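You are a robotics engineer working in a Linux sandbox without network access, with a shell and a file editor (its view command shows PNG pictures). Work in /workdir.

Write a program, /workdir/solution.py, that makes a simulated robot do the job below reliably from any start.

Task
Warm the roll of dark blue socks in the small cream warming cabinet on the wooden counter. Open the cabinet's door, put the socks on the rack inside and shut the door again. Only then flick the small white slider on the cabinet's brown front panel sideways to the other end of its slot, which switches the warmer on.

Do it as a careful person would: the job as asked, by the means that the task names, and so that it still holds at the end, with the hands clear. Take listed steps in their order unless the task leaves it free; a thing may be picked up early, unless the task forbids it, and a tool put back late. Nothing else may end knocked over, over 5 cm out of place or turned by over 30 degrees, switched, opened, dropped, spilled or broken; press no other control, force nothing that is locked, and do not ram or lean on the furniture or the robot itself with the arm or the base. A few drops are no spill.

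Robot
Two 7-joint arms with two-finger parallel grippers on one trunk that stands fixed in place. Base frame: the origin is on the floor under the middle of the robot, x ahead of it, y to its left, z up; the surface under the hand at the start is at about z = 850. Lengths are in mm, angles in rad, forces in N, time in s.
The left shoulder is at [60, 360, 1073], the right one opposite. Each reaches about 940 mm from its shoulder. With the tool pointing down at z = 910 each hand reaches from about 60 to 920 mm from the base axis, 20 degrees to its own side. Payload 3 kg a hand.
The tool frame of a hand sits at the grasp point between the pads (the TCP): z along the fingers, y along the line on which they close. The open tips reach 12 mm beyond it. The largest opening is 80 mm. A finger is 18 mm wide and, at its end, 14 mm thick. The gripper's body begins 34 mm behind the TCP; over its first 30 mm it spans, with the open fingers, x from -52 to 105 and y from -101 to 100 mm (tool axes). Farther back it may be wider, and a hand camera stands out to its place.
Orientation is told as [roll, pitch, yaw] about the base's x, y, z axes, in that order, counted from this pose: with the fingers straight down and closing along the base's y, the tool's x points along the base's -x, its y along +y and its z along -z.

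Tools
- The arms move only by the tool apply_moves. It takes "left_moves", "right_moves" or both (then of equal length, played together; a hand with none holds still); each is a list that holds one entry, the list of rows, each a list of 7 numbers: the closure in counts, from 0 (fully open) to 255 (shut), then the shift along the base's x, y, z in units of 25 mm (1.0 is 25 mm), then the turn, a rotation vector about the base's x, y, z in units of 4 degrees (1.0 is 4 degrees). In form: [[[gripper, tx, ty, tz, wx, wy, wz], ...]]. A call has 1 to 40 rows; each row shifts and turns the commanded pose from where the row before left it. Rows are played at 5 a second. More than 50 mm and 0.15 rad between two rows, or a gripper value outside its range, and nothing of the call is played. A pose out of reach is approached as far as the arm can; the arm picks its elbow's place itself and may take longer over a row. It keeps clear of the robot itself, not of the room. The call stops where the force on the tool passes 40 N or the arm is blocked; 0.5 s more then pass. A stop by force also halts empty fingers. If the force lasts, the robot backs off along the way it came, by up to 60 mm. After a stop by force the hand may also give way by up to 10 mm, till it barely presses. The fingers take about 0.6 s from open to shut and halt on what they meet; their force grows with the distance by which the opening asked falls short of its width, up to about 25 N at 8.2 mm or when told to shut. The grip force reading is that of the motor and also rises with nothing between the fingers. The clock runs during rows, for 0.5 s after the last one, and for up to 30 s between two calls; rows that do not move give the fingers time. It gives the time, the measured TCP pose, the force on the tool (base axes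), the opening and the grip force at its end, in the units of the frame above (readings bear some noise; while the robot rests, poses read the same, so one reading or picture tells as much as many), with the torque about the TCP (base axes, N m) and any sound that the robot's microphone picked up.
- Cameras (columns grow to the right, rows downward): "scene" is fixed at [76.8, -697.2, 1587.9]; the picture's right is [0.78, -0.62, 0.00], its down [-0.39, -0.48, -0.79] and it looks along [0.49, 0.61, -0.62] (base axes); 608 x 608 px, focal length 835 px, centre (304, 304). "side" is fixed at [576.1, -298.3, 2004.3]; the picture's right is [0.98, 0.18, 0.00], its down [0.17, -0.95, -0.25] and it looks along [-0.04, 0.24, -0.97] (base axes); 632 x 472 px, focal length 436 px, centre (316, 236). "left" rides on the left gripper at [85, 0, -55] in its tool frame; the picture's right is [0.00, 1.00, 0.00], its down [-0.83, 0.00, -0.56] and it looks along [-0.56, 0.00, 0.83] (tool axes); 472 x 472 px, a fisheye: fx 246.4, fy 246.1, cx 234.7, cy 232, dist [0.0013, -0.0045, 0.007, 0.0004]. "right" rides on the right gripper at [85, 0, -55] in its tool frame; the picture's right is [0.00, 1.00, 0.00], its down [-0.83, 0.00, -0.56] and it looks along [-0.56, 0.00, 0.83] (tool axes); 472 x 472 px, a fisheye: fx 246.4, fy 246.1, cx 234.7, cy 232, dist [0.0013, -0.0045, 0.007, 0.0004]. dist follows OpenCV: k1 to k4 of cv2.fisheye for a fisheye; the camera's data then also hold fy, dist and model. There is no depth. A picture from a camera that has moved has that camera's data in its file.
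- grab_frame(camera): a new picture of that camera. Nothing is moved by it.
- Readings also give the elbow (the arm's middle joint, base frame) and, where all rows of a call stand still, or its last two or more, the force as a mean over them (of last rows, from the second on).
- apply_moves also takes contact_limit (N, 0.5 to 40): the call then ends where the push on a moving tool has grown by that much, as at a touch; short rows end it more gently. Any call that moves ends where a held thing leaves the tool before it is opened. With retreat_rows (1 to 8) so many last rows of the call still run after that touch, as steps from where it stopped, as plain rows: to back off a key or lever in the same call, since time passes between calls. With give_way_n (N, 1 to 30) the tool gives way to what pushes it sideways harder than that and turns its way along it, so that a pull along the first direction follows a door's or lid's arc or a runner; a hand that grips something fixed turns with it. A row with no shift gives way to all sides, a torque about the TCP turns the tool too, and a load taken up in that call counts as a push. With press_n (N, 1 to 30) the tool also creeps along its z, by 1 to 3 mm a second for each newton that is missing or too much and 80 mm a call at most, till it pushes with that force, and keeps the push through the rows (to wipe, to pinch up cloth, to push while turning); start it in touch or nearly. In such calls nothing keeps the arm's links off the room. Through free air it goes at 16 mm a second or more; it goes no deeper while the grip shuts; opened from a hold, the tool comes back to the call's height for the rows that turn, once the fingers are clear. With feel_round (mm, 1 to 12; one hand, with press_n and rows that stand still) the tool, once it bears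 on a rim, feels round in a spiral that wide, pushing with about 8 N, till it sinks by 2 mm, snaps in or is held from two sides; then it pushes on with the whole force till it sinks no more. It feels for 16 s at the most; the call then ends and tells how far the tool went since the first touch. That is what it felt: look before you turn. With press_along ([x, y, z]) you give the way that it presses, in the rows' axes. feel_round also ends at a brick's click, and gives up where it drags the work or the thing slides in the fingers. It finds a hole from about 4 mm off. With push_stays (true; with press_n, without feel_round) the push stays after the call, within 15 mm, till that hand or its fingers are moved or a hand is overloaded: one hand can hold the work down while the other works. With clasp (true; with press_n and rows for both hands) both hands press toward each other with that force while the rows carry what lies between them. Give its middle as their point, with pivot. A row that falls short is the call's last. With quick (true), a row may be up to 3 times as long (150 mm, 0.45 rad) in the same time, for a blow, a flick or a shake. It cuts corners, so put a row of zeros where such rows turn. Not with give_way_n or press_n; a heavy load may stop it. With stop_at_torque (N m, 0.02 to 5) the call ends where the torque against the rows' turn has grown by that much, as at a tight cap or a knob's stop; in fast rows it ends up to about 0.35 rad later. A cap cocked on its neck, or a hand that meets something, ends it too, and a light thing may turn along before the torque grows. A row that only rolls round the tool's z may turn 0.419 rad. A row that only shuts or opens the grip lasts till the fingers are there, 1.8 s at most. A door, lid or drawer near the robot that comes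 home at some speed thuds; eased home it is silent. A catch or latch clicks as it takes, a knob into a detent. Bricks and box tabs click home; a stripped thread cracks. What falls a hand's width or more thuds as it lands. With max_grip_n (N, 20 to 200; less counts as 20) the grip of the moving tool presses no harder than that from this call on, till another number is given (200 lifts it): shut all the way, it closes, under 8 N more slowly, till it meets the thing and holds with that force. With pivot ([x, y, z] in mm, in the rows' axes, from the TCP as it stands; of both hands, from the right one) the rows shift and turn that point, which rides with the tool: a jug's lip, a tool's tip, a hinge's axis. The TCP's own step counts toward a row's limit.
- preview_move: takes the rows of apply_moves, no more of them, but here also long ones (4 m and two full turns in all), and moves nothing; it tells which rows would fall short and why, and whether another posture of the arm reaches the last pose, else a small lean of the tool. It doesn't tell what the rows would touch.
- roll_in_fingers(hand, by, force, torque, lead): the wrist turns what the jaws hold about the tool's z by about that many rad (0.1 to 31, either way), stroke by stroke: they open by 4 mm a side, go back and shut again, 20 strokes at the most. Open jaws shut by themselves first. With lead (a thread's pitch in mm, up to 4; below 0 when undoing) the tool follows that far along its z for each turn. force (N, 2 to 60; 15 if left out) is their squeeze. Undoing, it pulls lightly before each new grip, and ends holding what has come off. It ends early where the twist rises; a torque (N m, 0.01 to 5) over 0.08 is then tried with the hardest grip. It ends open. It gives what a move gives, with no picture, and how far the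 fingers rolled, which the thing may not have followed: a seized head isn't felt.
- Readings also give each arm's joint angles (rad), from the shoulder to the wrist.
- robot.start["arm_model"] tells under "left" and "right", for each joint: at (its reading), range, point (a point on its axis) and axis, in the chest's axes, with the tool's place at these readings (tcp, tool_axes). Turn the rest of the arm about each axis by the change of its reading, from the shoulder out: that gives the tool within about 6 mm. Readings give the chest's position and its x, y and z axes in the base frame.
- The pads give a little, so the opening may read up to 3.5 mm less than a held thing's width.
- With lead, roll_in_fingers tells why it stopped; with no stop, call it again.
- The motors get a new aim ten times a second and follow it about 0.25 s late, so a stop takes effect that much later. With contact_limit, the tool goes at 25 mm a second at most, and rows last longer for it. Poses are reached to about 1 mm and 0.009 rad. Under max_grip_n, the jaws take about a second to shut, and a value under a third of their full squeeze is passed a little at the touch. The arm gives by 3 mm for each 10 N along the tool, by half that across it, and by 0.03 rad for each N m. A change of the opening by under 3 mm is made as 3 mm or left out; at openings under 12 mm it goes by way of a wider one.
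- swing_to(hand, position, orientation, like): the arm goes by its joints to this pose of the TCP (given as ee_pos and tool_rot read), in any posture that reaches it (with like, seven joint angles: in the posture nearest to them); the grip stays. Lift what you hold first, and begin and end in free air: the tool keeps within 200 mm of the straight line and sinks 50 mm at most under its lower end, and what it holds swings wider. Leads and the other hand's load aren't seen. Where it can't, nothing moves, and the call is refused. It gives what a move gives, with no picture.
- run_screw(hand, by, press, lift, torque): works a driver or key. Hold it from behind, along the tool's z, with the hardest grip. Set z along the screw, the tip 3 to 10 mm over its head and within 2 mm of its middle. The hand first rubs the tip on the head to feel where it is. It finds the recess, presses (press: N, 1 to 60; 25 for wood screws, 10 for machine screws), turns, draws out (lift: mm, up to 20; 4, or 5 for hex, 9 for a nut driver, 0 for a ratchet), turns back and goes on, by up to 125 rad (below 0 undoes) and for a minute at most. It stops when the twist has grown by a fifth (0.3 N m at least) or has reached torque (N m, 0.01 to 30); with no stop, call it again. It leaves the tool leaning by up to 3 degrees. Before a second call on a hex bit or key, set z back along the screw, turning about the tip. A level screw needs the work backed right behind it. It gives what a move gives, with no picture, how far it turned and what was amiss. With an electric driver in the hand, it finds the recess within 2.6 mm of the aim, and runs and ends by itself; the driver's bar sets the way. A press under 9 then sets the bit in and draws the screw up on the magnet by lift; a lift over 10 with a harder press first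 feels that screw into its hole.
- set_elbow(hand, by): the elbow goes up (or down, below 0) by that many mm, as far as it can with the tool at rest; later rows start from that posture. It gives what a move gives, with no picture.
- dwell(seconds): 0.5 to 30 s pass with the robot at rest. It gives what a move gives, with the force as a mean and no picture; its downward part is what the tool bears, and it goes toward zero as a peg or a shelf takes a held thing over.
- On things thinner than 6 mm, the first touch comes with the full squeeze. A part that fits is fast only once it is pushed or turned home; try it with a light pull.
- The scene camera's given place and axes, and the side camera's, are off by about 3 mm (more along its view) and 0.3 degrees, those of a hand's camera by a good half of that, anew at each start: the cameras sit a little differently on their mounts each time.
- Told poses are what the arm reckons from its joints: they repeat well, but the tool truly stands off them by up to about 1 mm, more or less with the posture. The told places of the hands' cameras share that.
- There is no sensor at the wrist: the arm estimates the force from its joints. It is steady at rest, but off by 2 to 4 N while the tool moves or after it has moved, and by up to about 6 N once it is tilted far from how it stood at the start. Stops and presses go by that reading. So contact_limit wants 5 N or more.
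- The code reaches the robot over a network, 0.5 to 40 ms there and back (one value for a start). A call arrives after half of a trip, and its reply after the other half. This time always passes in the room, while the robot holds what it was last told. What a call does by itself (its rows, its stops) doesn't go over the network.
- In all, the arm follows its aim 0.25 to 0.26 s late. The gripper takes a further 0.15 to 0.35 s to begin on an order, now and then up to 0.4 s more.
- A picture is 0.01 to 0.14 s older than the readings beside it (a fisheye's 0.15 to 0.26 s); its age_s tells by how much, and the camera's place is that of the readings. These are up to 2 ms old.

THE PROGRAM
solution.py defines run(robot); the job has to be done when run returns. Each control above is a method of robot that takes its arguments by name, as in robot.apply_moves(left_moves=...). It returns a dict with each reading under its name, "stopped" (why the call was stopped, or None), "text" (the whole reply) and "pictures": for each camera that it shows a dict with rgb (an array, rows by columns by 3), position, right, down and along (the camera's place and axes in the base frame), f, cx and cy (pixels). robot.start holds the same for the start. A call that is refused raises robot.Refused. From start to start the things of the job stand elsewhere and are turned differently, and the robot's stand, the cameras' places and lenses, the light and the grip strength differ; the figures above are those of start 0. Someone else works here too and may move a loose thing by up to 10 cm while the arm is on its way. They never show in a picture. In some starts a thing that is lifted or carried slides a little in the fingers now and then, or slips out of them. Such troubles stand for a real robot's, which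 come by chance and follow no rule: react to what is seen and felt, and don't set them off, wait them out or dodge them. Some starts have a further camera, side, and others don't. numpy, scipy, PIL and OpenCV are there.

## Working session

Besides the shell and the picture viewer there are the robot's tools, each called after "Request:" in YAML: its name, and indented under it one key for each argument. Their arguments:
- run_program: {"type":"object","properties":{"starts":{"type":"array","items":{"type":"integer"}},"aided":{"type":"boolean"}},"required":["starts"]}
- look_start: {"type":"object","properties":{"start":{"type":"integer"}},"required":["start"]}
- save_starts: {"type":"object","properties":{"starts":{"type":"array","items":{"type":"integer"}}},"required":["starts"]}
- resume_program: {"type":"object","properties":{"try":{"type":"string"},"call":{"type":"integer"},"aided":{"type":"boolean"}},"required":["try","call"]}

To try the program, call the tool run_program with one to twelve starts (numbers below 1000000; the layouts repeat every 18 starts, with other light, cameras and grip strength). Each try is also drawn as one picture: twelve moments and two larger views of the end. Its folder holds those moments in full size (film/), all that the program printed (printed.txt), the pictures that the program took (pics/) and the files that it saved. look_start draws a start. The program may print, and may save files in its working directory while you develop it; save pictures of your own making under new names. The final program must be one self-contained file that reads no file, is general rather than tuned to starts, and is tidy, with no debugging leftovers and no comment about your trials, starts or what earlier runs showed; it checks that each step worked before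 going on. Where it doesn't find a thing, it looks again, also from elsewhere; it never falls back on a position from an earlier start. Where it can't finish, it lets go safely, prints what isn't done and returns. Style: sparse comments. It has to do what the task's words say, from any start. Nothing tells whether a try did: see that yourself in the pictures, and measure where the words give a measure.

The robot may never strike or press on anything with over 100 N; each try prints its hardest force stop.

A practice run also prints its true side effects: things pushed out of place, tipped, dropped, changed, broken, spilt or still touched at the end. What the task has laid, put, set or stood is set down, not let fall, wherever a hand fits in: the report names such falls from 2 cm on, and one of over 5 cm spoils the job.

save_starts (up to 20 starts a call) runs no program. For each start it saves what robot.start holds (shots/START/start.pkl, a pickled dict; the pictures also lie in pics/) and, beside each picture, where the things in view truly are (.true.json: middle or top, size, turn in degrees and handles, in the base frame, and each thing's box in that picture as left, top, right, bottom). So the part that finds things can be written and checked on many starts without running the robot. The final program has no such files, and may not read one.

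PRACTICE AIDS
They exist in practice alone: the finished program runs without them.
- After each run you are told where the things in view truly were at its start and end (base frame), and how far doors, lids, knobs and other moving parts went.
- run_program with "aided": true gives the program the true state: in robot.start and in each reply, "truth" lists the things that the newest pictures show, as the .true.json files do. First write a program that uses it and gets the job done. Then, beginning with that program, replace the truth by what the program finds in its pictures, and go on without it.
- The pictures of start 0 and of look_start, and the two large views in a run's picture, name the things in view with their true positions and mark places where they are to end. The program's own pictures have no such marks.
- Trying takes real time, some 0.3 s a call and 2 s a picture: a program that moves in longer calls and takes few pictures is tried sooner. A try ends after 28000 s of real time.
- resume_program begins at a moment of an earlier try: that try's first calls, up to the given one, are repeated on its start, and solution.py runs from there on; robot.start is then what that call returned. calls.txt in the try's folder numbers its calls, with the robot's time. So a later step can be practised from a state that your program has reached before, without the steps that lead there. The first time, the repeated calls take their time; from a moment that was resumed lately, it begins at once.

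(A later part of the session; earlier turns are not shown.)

View /workdir/pics/m_scene0.png

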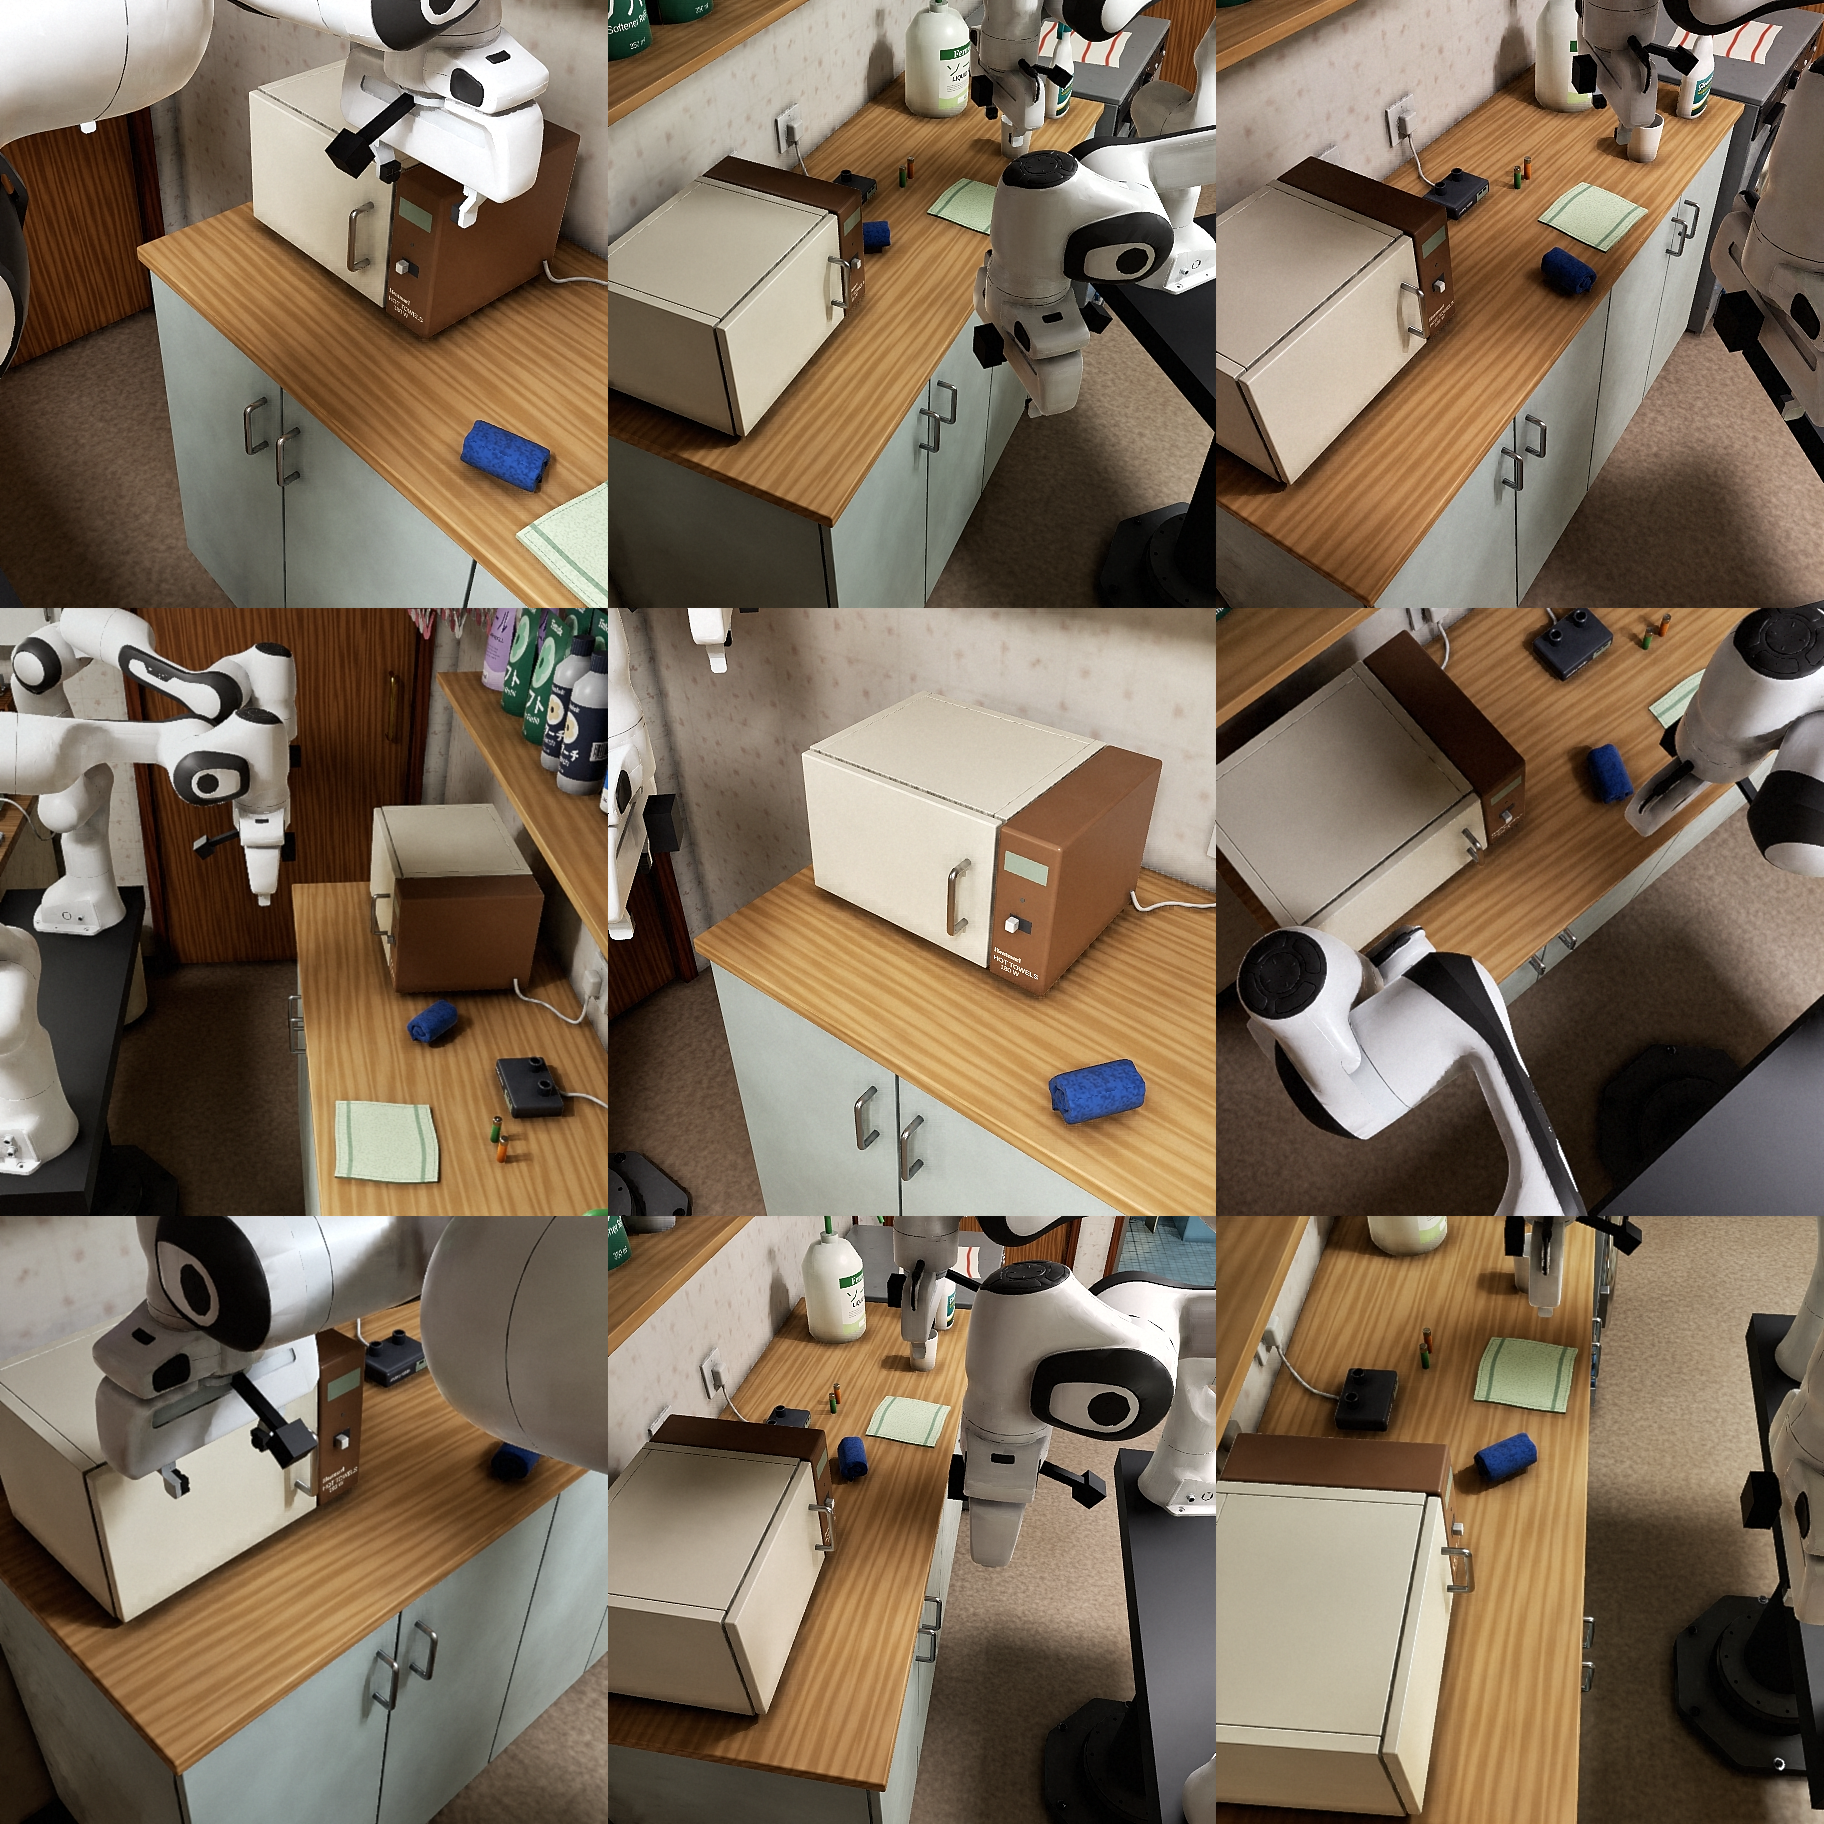

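View /workdir/pics/m_scene1.png

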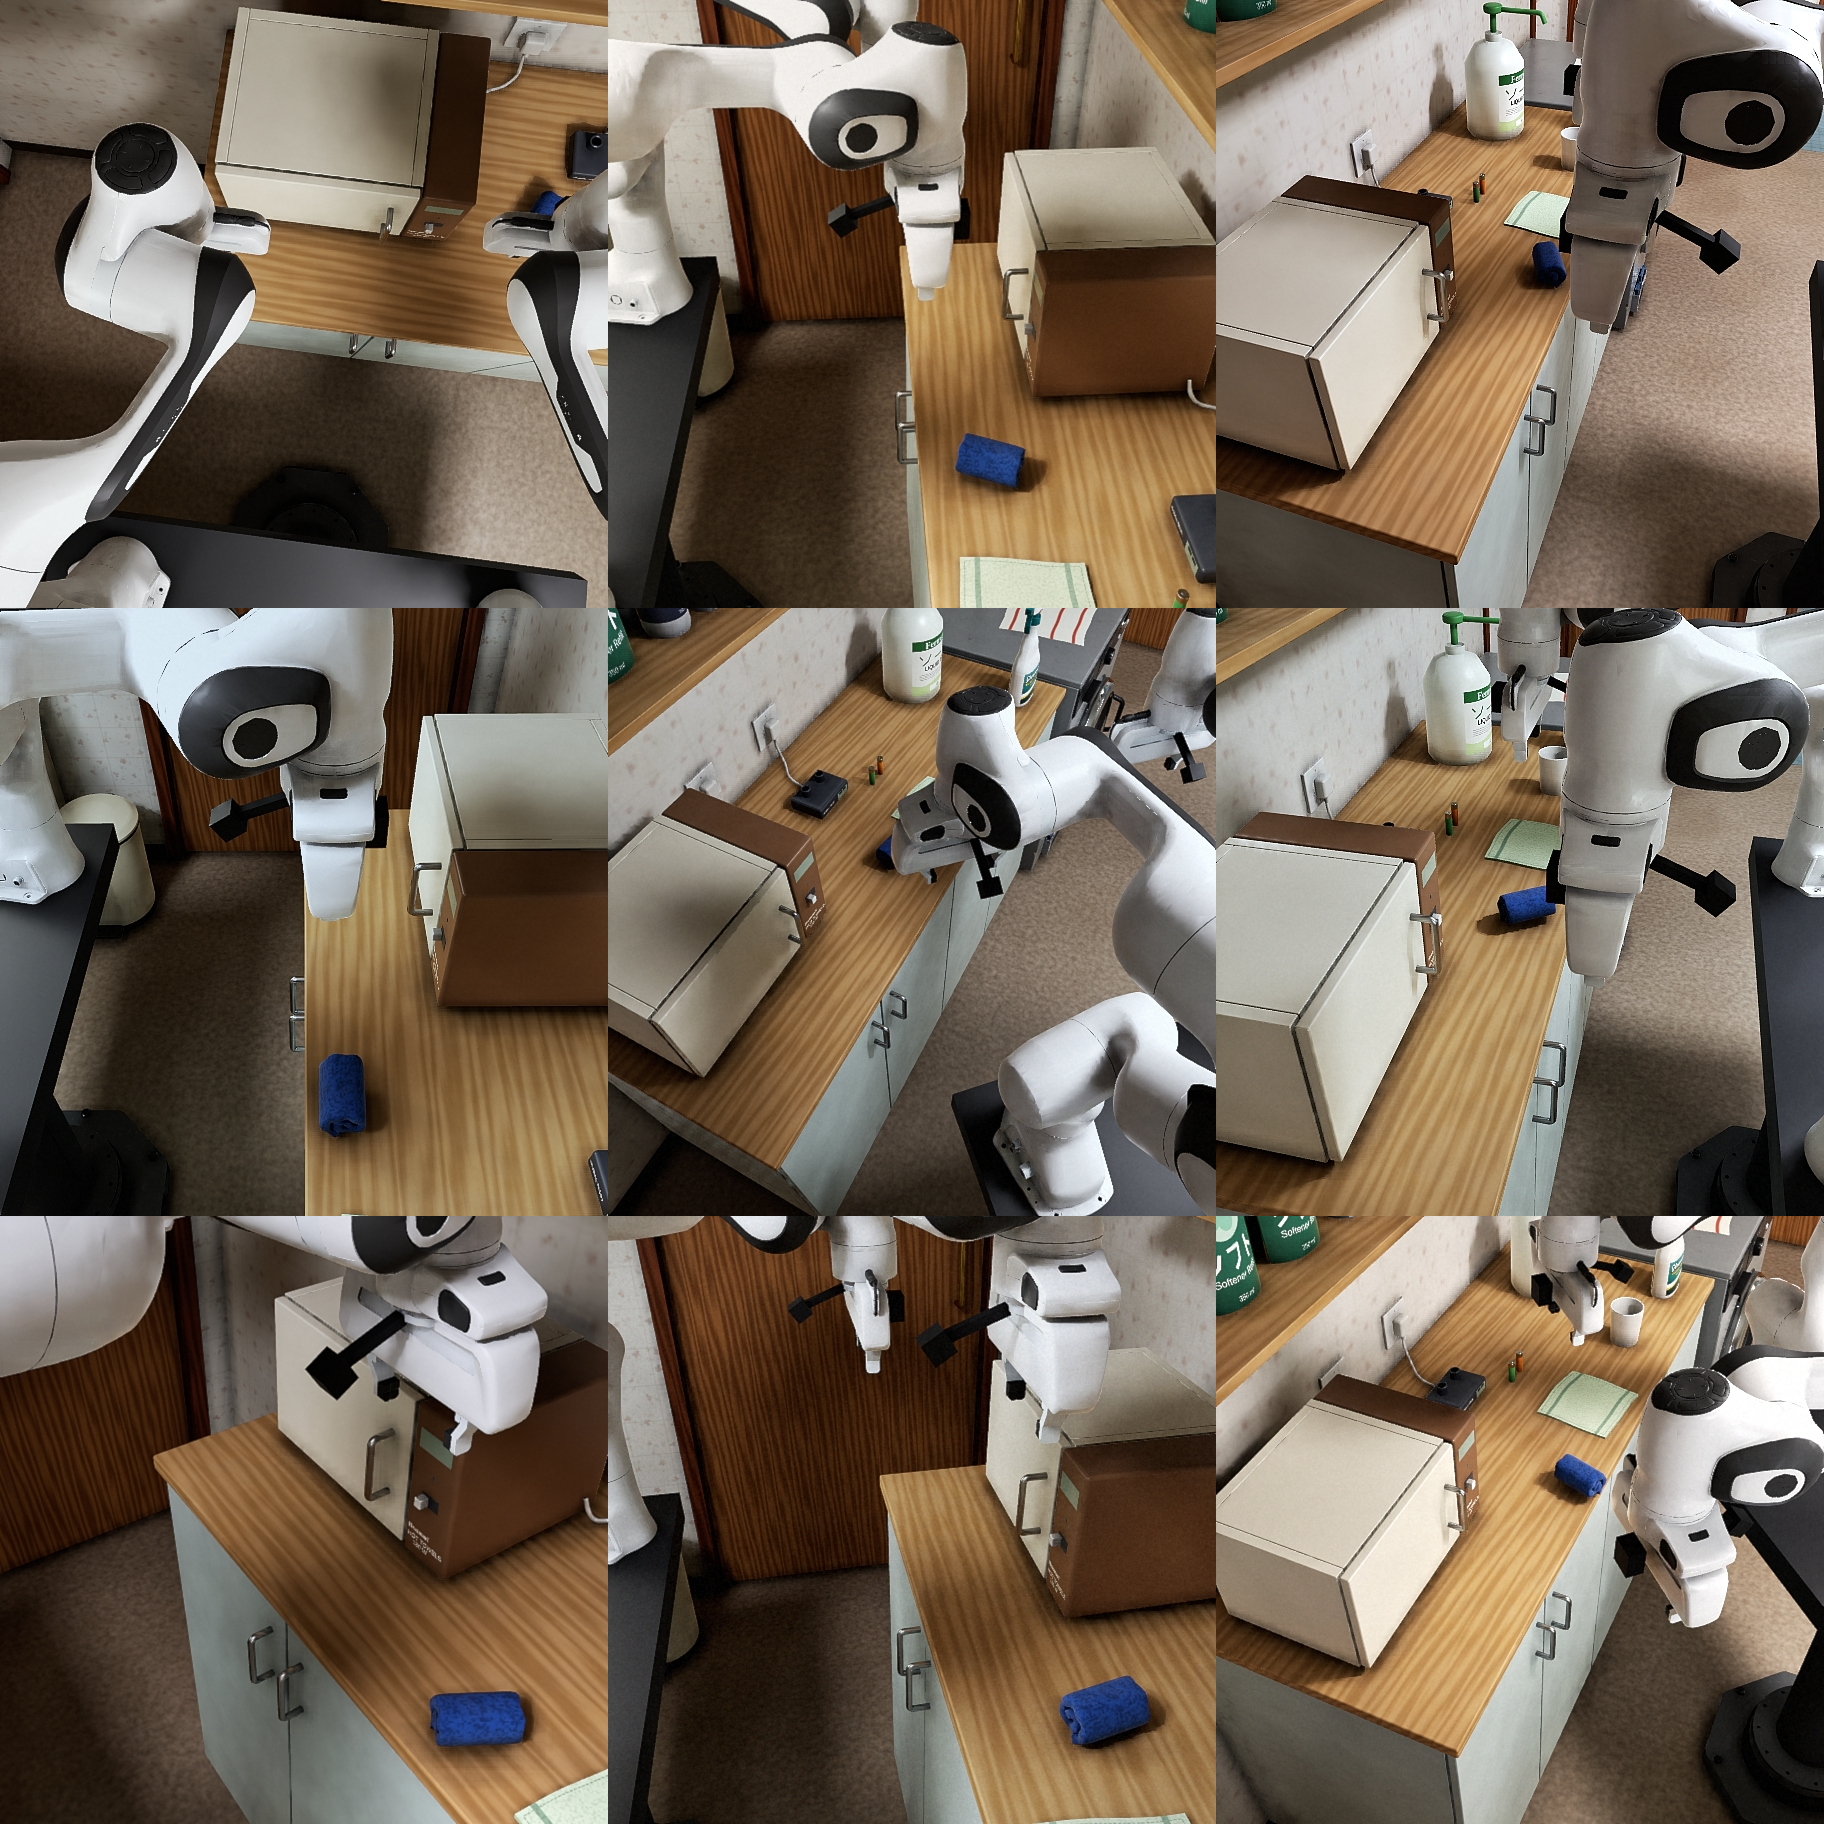

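```bash
cd /workdir; cat > mont.py <<'E'
import pickle
from PIL import Image
for cam in ['left','right','side']:
    W=Image.new('RGB',(6*316,3*316))
    for i in range(18):
        s=pickle.load(open(f'shots/{i}/start.pkl','rb'))
        if cam in s['pictures']:
            im=Image.fromarray(s['pictures'][cam]['rgb']); im.thumbnail((316,316))
            W.paste(im,((i%6)*316,(i//6)*316))
    W.save(f'pics/m_{cam}.png')
E
python3 mont.py
```

```text
(no output)
```

View /workdir/pics/m_right.png

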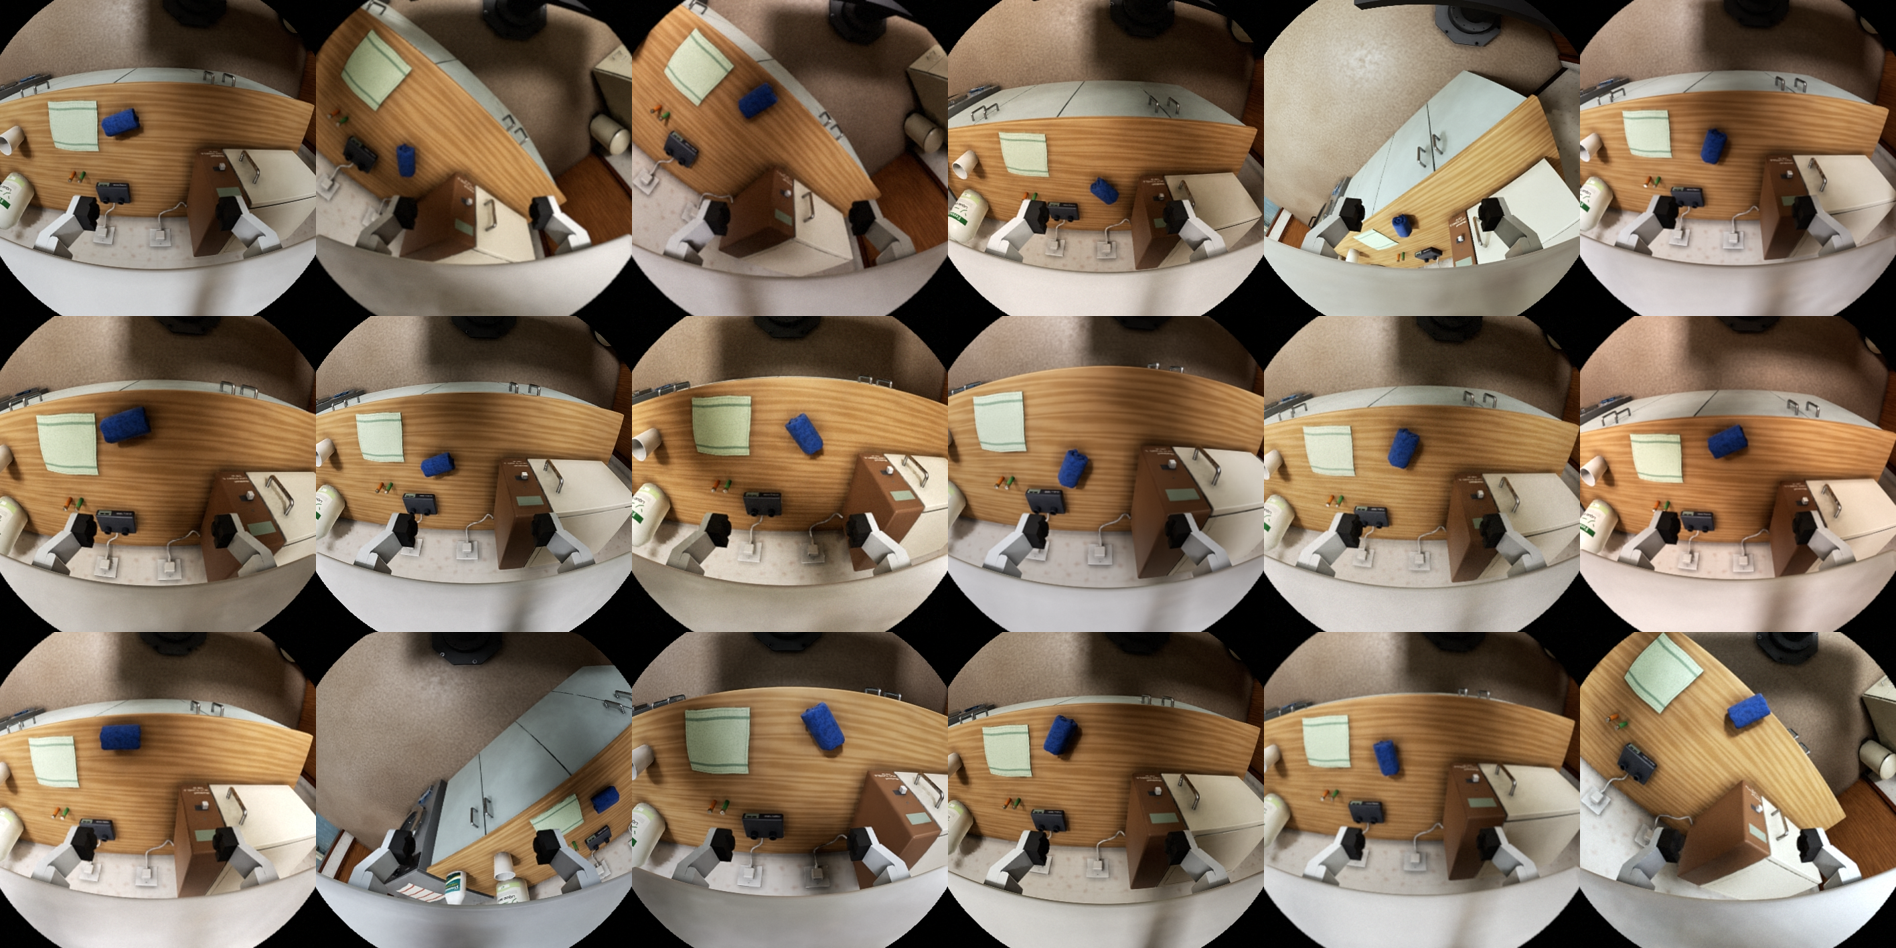

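View /workdir/pics/m_side.png

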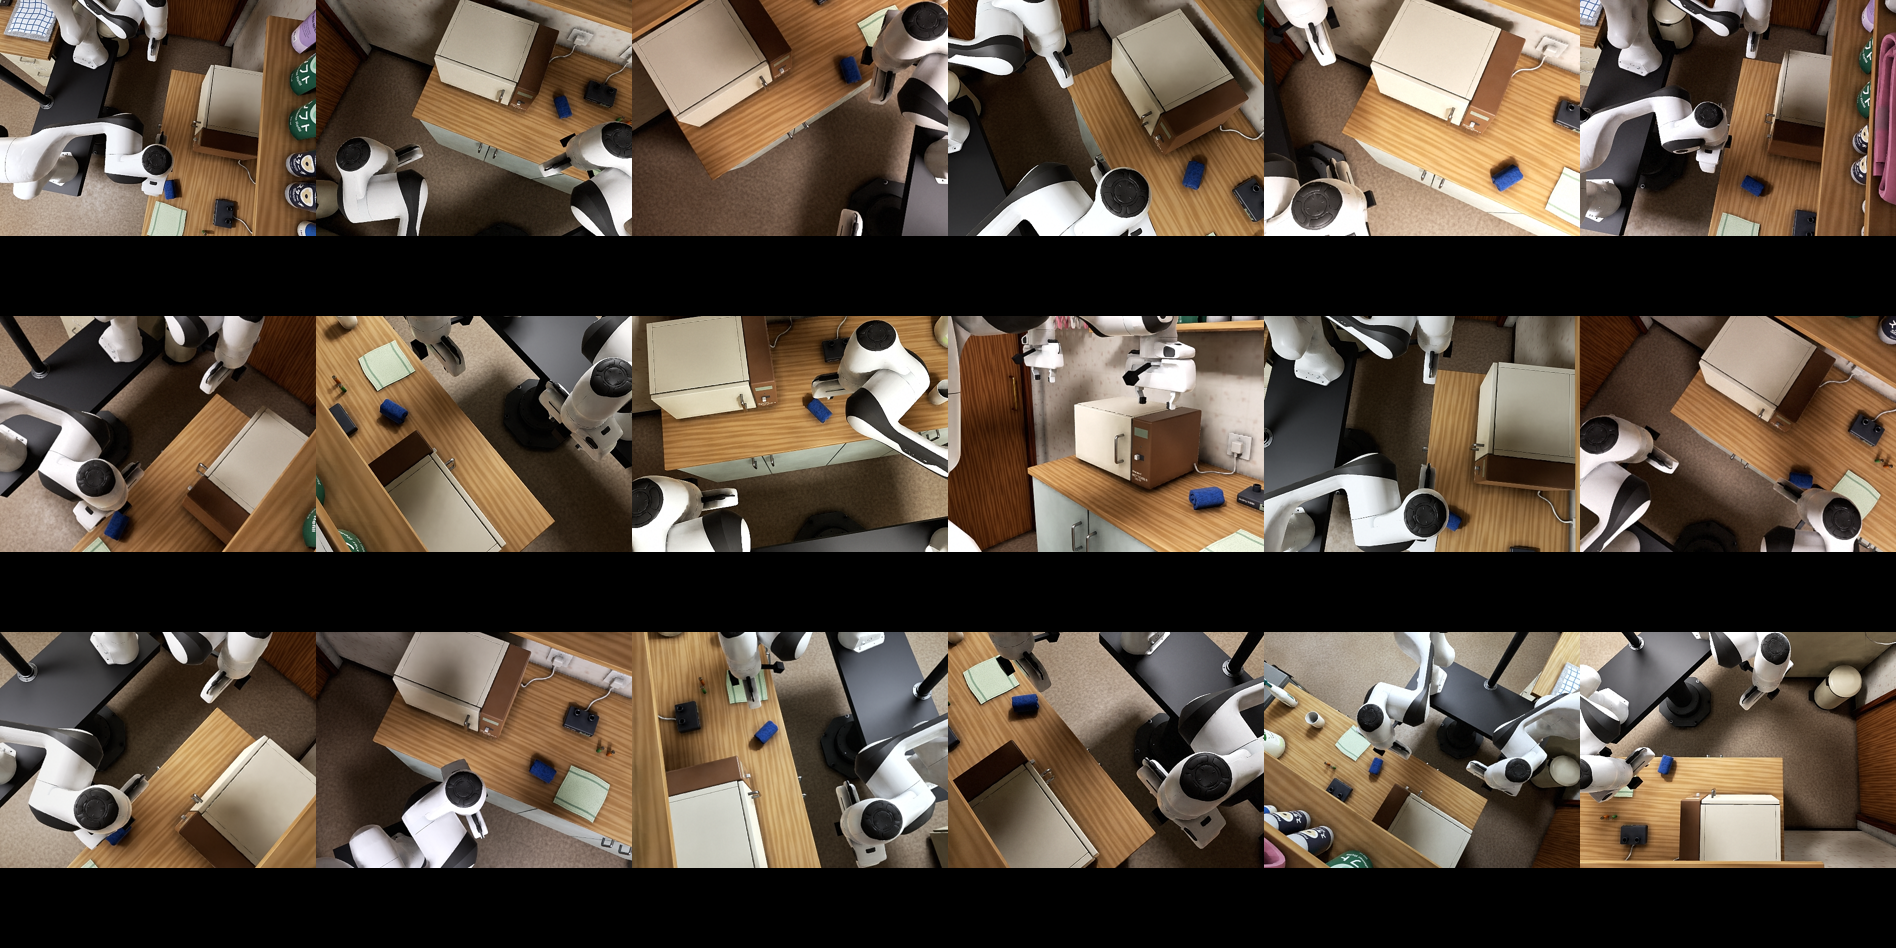

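View /workdir/pics/m_left.png

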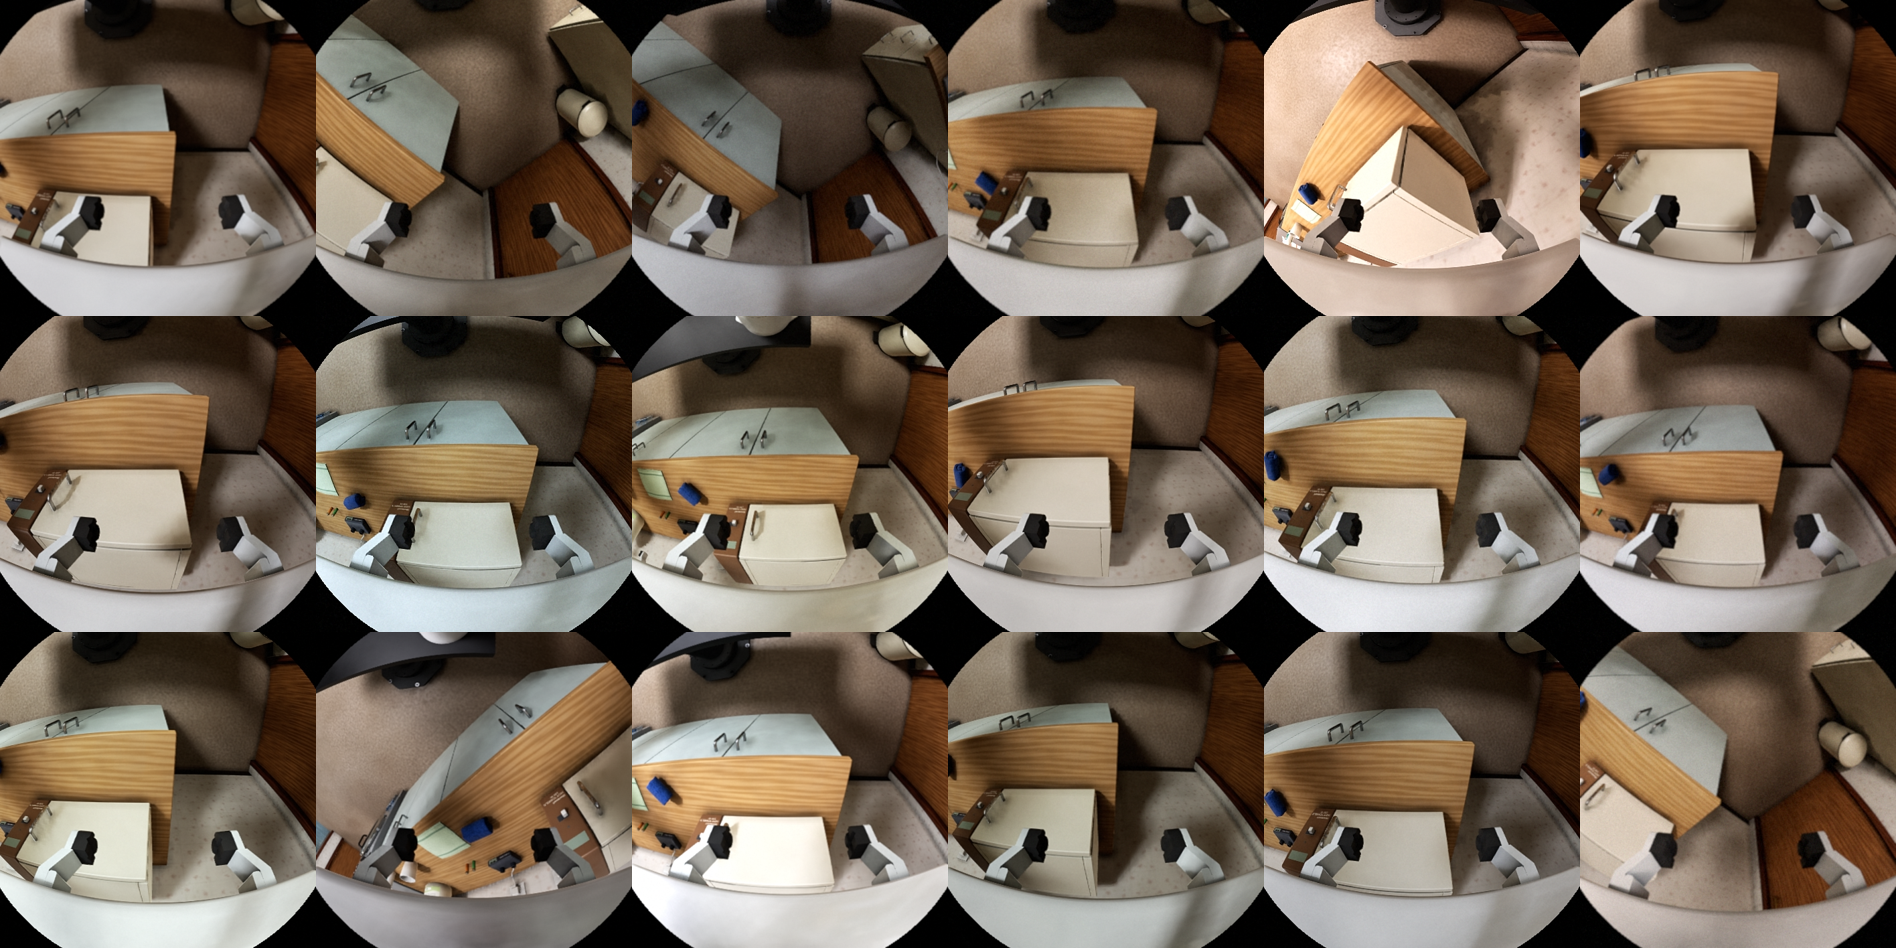

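```bash
mkdir -p /workdir/dev; cd /workdir; cat > dev/base.py <<'E'
import time, pickle
import numpy as np
import cv2
from scipy.spatial.transform import Rotation as Rot

R0 = np.diag([-1.0, 1.0, -1.0])
rad = np.radians

def rz(a):
    c, s = np.cos(a), np.sin(a)
    return np.array([[c, -s, 0], [s, c, 0], [0, 0, 1.0]])

def aim(yaw, tilt, flip=False):
    R = rz(yaw) @ Rot.from_rotvec([0, -tilt, 0]).as_matrix() @ R0
    return R @ rz(np.pi) if flip else R

def to_rpy(R):
    return Rot.from_matrix(R @ R0).as_euler('xyz')

def from_rpy(a):
    return Rot.from_euler('xyz', a).as_matrix() @ R0

class Bot:
    def __init__(s, robot):
        s.r = robot; s.last = robot.start; s.grip = {'left': 0, 'right': 0}; s.log=[]
    def pose(s, h):
        return np.array(s.last[h + '_ee_pos'], float), from_rpy(s.last[h + '_tool_rot'])
    def q(s, h):
        return np.array(s.last[h + '_joint angles'])
    def rows(s, h, path, step=25, turn=0.1):
        p, R = s.pose(h); rows = []
        for P, Q in path:
            d = P - p; w = Rot.from_matrix(Q @ R.T).as_rotvec()
            n = int(max(1, np.ceil(np.linalg.norm(d) / step), np.ceil(np.linalg.norm(w) / turn)))
            rows += [[s.grip[h], *(d / n / 25), *(w / n / rad(4))]] * n
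            p, R = P, Q
        return [[float(x) for x in r] for r in rows]
    def move(s, h, path, step=25, turn=0.1, **kw):
        rows = s.rows(h, path, step, turn)
        for i in range(0, len(rows), 40):
            s.last = s.r.apply_moves(**{h + '_moves': [rows[i:i + 40]]}, **kw)
            s.note(h)
            if s.last['stopped']: break
        return s.last
    def jaws(s, h, mm, **kw):
        s.grip[h] = int(round(255 * (1 - mm / 80)))
        s.last = s.r.apply_moves(**{h + '_moves': [[[s.grip[h], 0, 0, 0, 0, 0, 0]] * 3]}, **kw)
        s.note(h)
    def swing(s, h, p, R, like=None):
        kw = {} if like is None else {'like': [float(x) for x in like]}
        s.last = s.r.swing_to(hand=h, position=[float(x) for x in p], orientation=[float(x) for x in to_rpy(R)], **kw)
        s.note(h)
    def note(s, h):
        L = s.last
        print(h, 't', L['clock'], L[h + '_ee_pos'], L[h + '_tool_rot'], 'F', L[h + '_contact_force'], 'op', L[h + '_opening'], 'q', L[h + '_joint angles'], L['stopped'], list(L.get('pictures', {})), L.get('sound'))
    def snap(s, cam, name):
        r = s.r.grab_frame(camera=cam)
        pickle.dump(r, open(name + '.pkl', 'wb'))
        return r
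E
cat > dev/e1.py <<'E'
def run(robot):
    b = Bot(robot)
    T = {t['name']: t for t in robot.start['truth']}
    d = T['towel warmer door']
    piv = np.array(d['pivot']); H = np.array(d['handles'][0]); piv[2] = H[2]
    h = 'left'
    R = aim(rad(-15), rad(60))
    rows = b.rows(h, [(np.array([560, 20, 1050.]), R)])
    pv = robot.preview_move(left_moves=[rows])
    print({k: v for k, v in pv.items() if k != 'pictures'})
    b.grip[h] = 128
    r = b.move(h, [(np.array([560, 20, 1050.]), R)])
    print(r['text']); print(list(r))
    b.move(h, [(H - R[:, 2] * 70, R)])
    b.snap('left', 'pre')
    b.move(h, [(H, R)], step=10, contact_limit=10)
    b.jaws(h, 0)
    b.snap('left', 'grip')
    for a in [3, 10, 30, 50, 70, 90]:
        pass
    prev = 0
    for a1 in [2, 5, 15, 35, 55, 75, 92]:
        path = []
        for a in np.linspace(prev, a1, max(2, int((a1 - prev) / 3)) + 1)[1:]:
            path.append((piv + rz(-rad(a)) @ (H - piv), aim(rad(-15 - 0.6 * a), rad(60))))
        r = b.move(h, path)
        print([ (t['name'], t.get('now'), t['centre']) for t in r.get('truth', []) if 'warmer' in t['name']])
        if 'sound' in r['text'].lower(): print(r['text'])
        prev = a1
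    b.jaws(h, 40)
    p, R = b.pose(h)
    b.move(h, [(p - R[:, 2] * 80, R), (p - R[:, 2] * 80 + [0, 50, 150], R)])
    h = 'right'
    for i, (p, yaw, tilt) in enumerate([([560, -50, 1050], 20, 45), ([620, 60, 1010], 5, 55), ([600, 120, 1060], 0, 40), ([640, 0, 1000], 25, 60)]):
        b.move(h, [(np.array(p, float), aim(rad(yaw), rad(tilt)))])
        b.snap('right', f'in{i}')
    b.snap('scene', 'scene'); b.snap('side', 'side')
E
cat dev/base.py dev/e1.py > solution.py
```

```text
(no output)
```

Request:
run_program:
  starts: [0]
  aided: true

```text
start 0: the program ran to its end; ended at 24 s after 26 calls; force stops 0; side effects: none; picture: runs/002_start0/film.png
truly, at the start (base frame, mm): towel warmer door middle [740.0, 84.0, 971.0], turned to 0.0 degrees (shut 0.0, open 105.0); rolled socks middle [643.0, -358.0, 880.0], turned 108.0 degrees; towel warmer switch middle [725.0, -103.0, 960.0], slid to 0.0 (shut 0.0, open 14.0); green hot towel middle [663.0, -513.0, 853.0], its own corners [[591.0, -424.0, 853.0], [575.0, -580.0, 853.0], [731.0, -599.0, 853.0], [747.0, -442.0, 853.0]], 100% lying open
truly, at the end (base frame, mm): towel warmer door middle [693.0, 89.0, 971.0], turned to 17.5 degrees (shut 0.0, open 105.0); rolled socks middle [643.0, -358.0, 880.0], turned 108.0 degrees; towel warmer rack top [865.0, 85.0, 878.0], turned -90.0 degrees; towel warmer switch middle [724.0, -103.0, 960.0], slid to 0.0 (shut 0.0, open 14.0); towel warmer middle [866.0, 45.0, 965.0], turned -90.0 degrees
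truly, parts that move: towel warmer door turns from 0 (shut) to 105 (open) degrees: 0 at the start, 0 to 17.5 on the way, 17.5 at the end; towel warmer switch slides from 0 (shut) to 14 (open) mm: 0 at the start, 0 to 0 on the way, 0 at the end
 965.0]), ('towel warmer cord', None, [1031.0, -211.0, 868.0])]
left t 12.6 [630.9, -14.5, 972.1] [0.002, -1.049, -0.426] F [1.3, -5.4, 4.5] op 9.9 q [-1.82, -0.658, 2.313, 2.208, -0.155, -0.578, 0.623] None [] None
[('towel warmer door', 15.1, [699.0, 87.0, 971.0]), ('towel warmer switch', 0.0, [724.0, -103.0, 960.0]), ('towel warmer', None, [866.0, 45.0, 965.0])]
left t 13.3 [626.4, -12.6, 972.2] [0.0, -1.045, -0.428] F [0.8, -3.5, 3.2] op 9.9 q [-1.913, -0.59, 2.454, 2.229, -0.026, -0.576, 0.435] None [] None
[('towel warmer door', 16.1, [697.0, 88.0, 971.0]), ('towel warmer switch', 0.0, [724.0, -103.0, 960.0]), ('towel warmer', None, [866.0, 45.0, 965.0])]
left t 14.1 [624.7, -12.0, 972.3] [0.003, -1.044, -0.44] F [1.0, -4.2, 3.1] op 9.9 q [-1.937, -0.574, 2.485, 2.236, -0.016, -0.581, 0.4] None [] None
[('towel warmer door', 16.5, [695.0, 88.0, 971.0]), ('towel warmer switch', 0.0, [724.0, -103.0, 960.0]), ('towel warmer', None, [866.0, 45.0, 965.0])]
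left t 14.8 [623.7, -11.5, 972.1] [0.004, -1.042, -0.441] F [1.7, -3.4, 2.8] op 9.9 q [-1.939, -0.572, 2.485, 2.239, -0.021, -0.581, 0.4] None [] None
[('towel warmer door', 16.7, [695.0, 88.0, 971.0]), ('towel warmer switch', 0.0, [724.0, -103.0, 960.0]), ('towel warmer', None, [866.0, 45.0, 965.0])]
left t 15.6 [620.4, -10.0, 972.1] [0.007, -1.037, -0.447] F [0.5, -5.3, -1.3] op 9.9 q [-2.004, -0.536, 2.58, 2.251, 0.051, -0.581, 0.293] None [] None
[('towel warmer door', 17.4, [693.0, 89.0, 971.0]), ('towel warmer switch', 0.0, [724.0, -103.0, 960.0]), ('towel warmer', None, [866.0, 45.0, 965.0])]
left t 17.5 [620.1, -9.9, 972.1] [0.002, -1.037, -0.443] F [2.1, -1.6, -2.7] op 40.0 q [-2.007, -0.534, 2.581, 2.253, 0.047, -0.581, 0.297] None [] None
left t 18.7 [591.1, 5.9, 994.6] [0.021, -1.029, -0.459] F [2.0, -2.7, -2.2] op 40.0 q [-1.761, -0.471, 2.321, 2.377, -0.042, -0.574, 0.405] None [] None
right t 21.5 [562.1, -56.3, 1052.7] [0.04, -0.77, 0.312] F [6.9, -7.8, 10.9] op 80.0 q [-0.155, -0.014, 0.574, 2.37, -1.107, 0.031, 1.189] None [] None
right t 22.3 [562.9, -55.2, 1052.3] [0.042, -0.768, 0.316] F [6.3, -8.3, 9.7] op 80.0 q [-0.155, -0.009, 0.576, 2.367, -1.103, 0.031, 1.18] None [] None
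right t 23.1 [562.9, -55.2, 1052.3] [0.042, -0.768, 0.316] F [6.2, -8.6, 10.0] op 80.0 q [-0.155, -0.009, 0.576, 2.367, -1.103, 0.031, 1.182] None [] None
right t 23.9 [563.5, -54.4, 1051.9] [0.042, -0.768, 0.318] F [5.2, -8.8, 10.1] op 80.0 q [-0.155, -0.003, 0.576, 2.363, -1.107, 0.031, 1.182] None [] None
```

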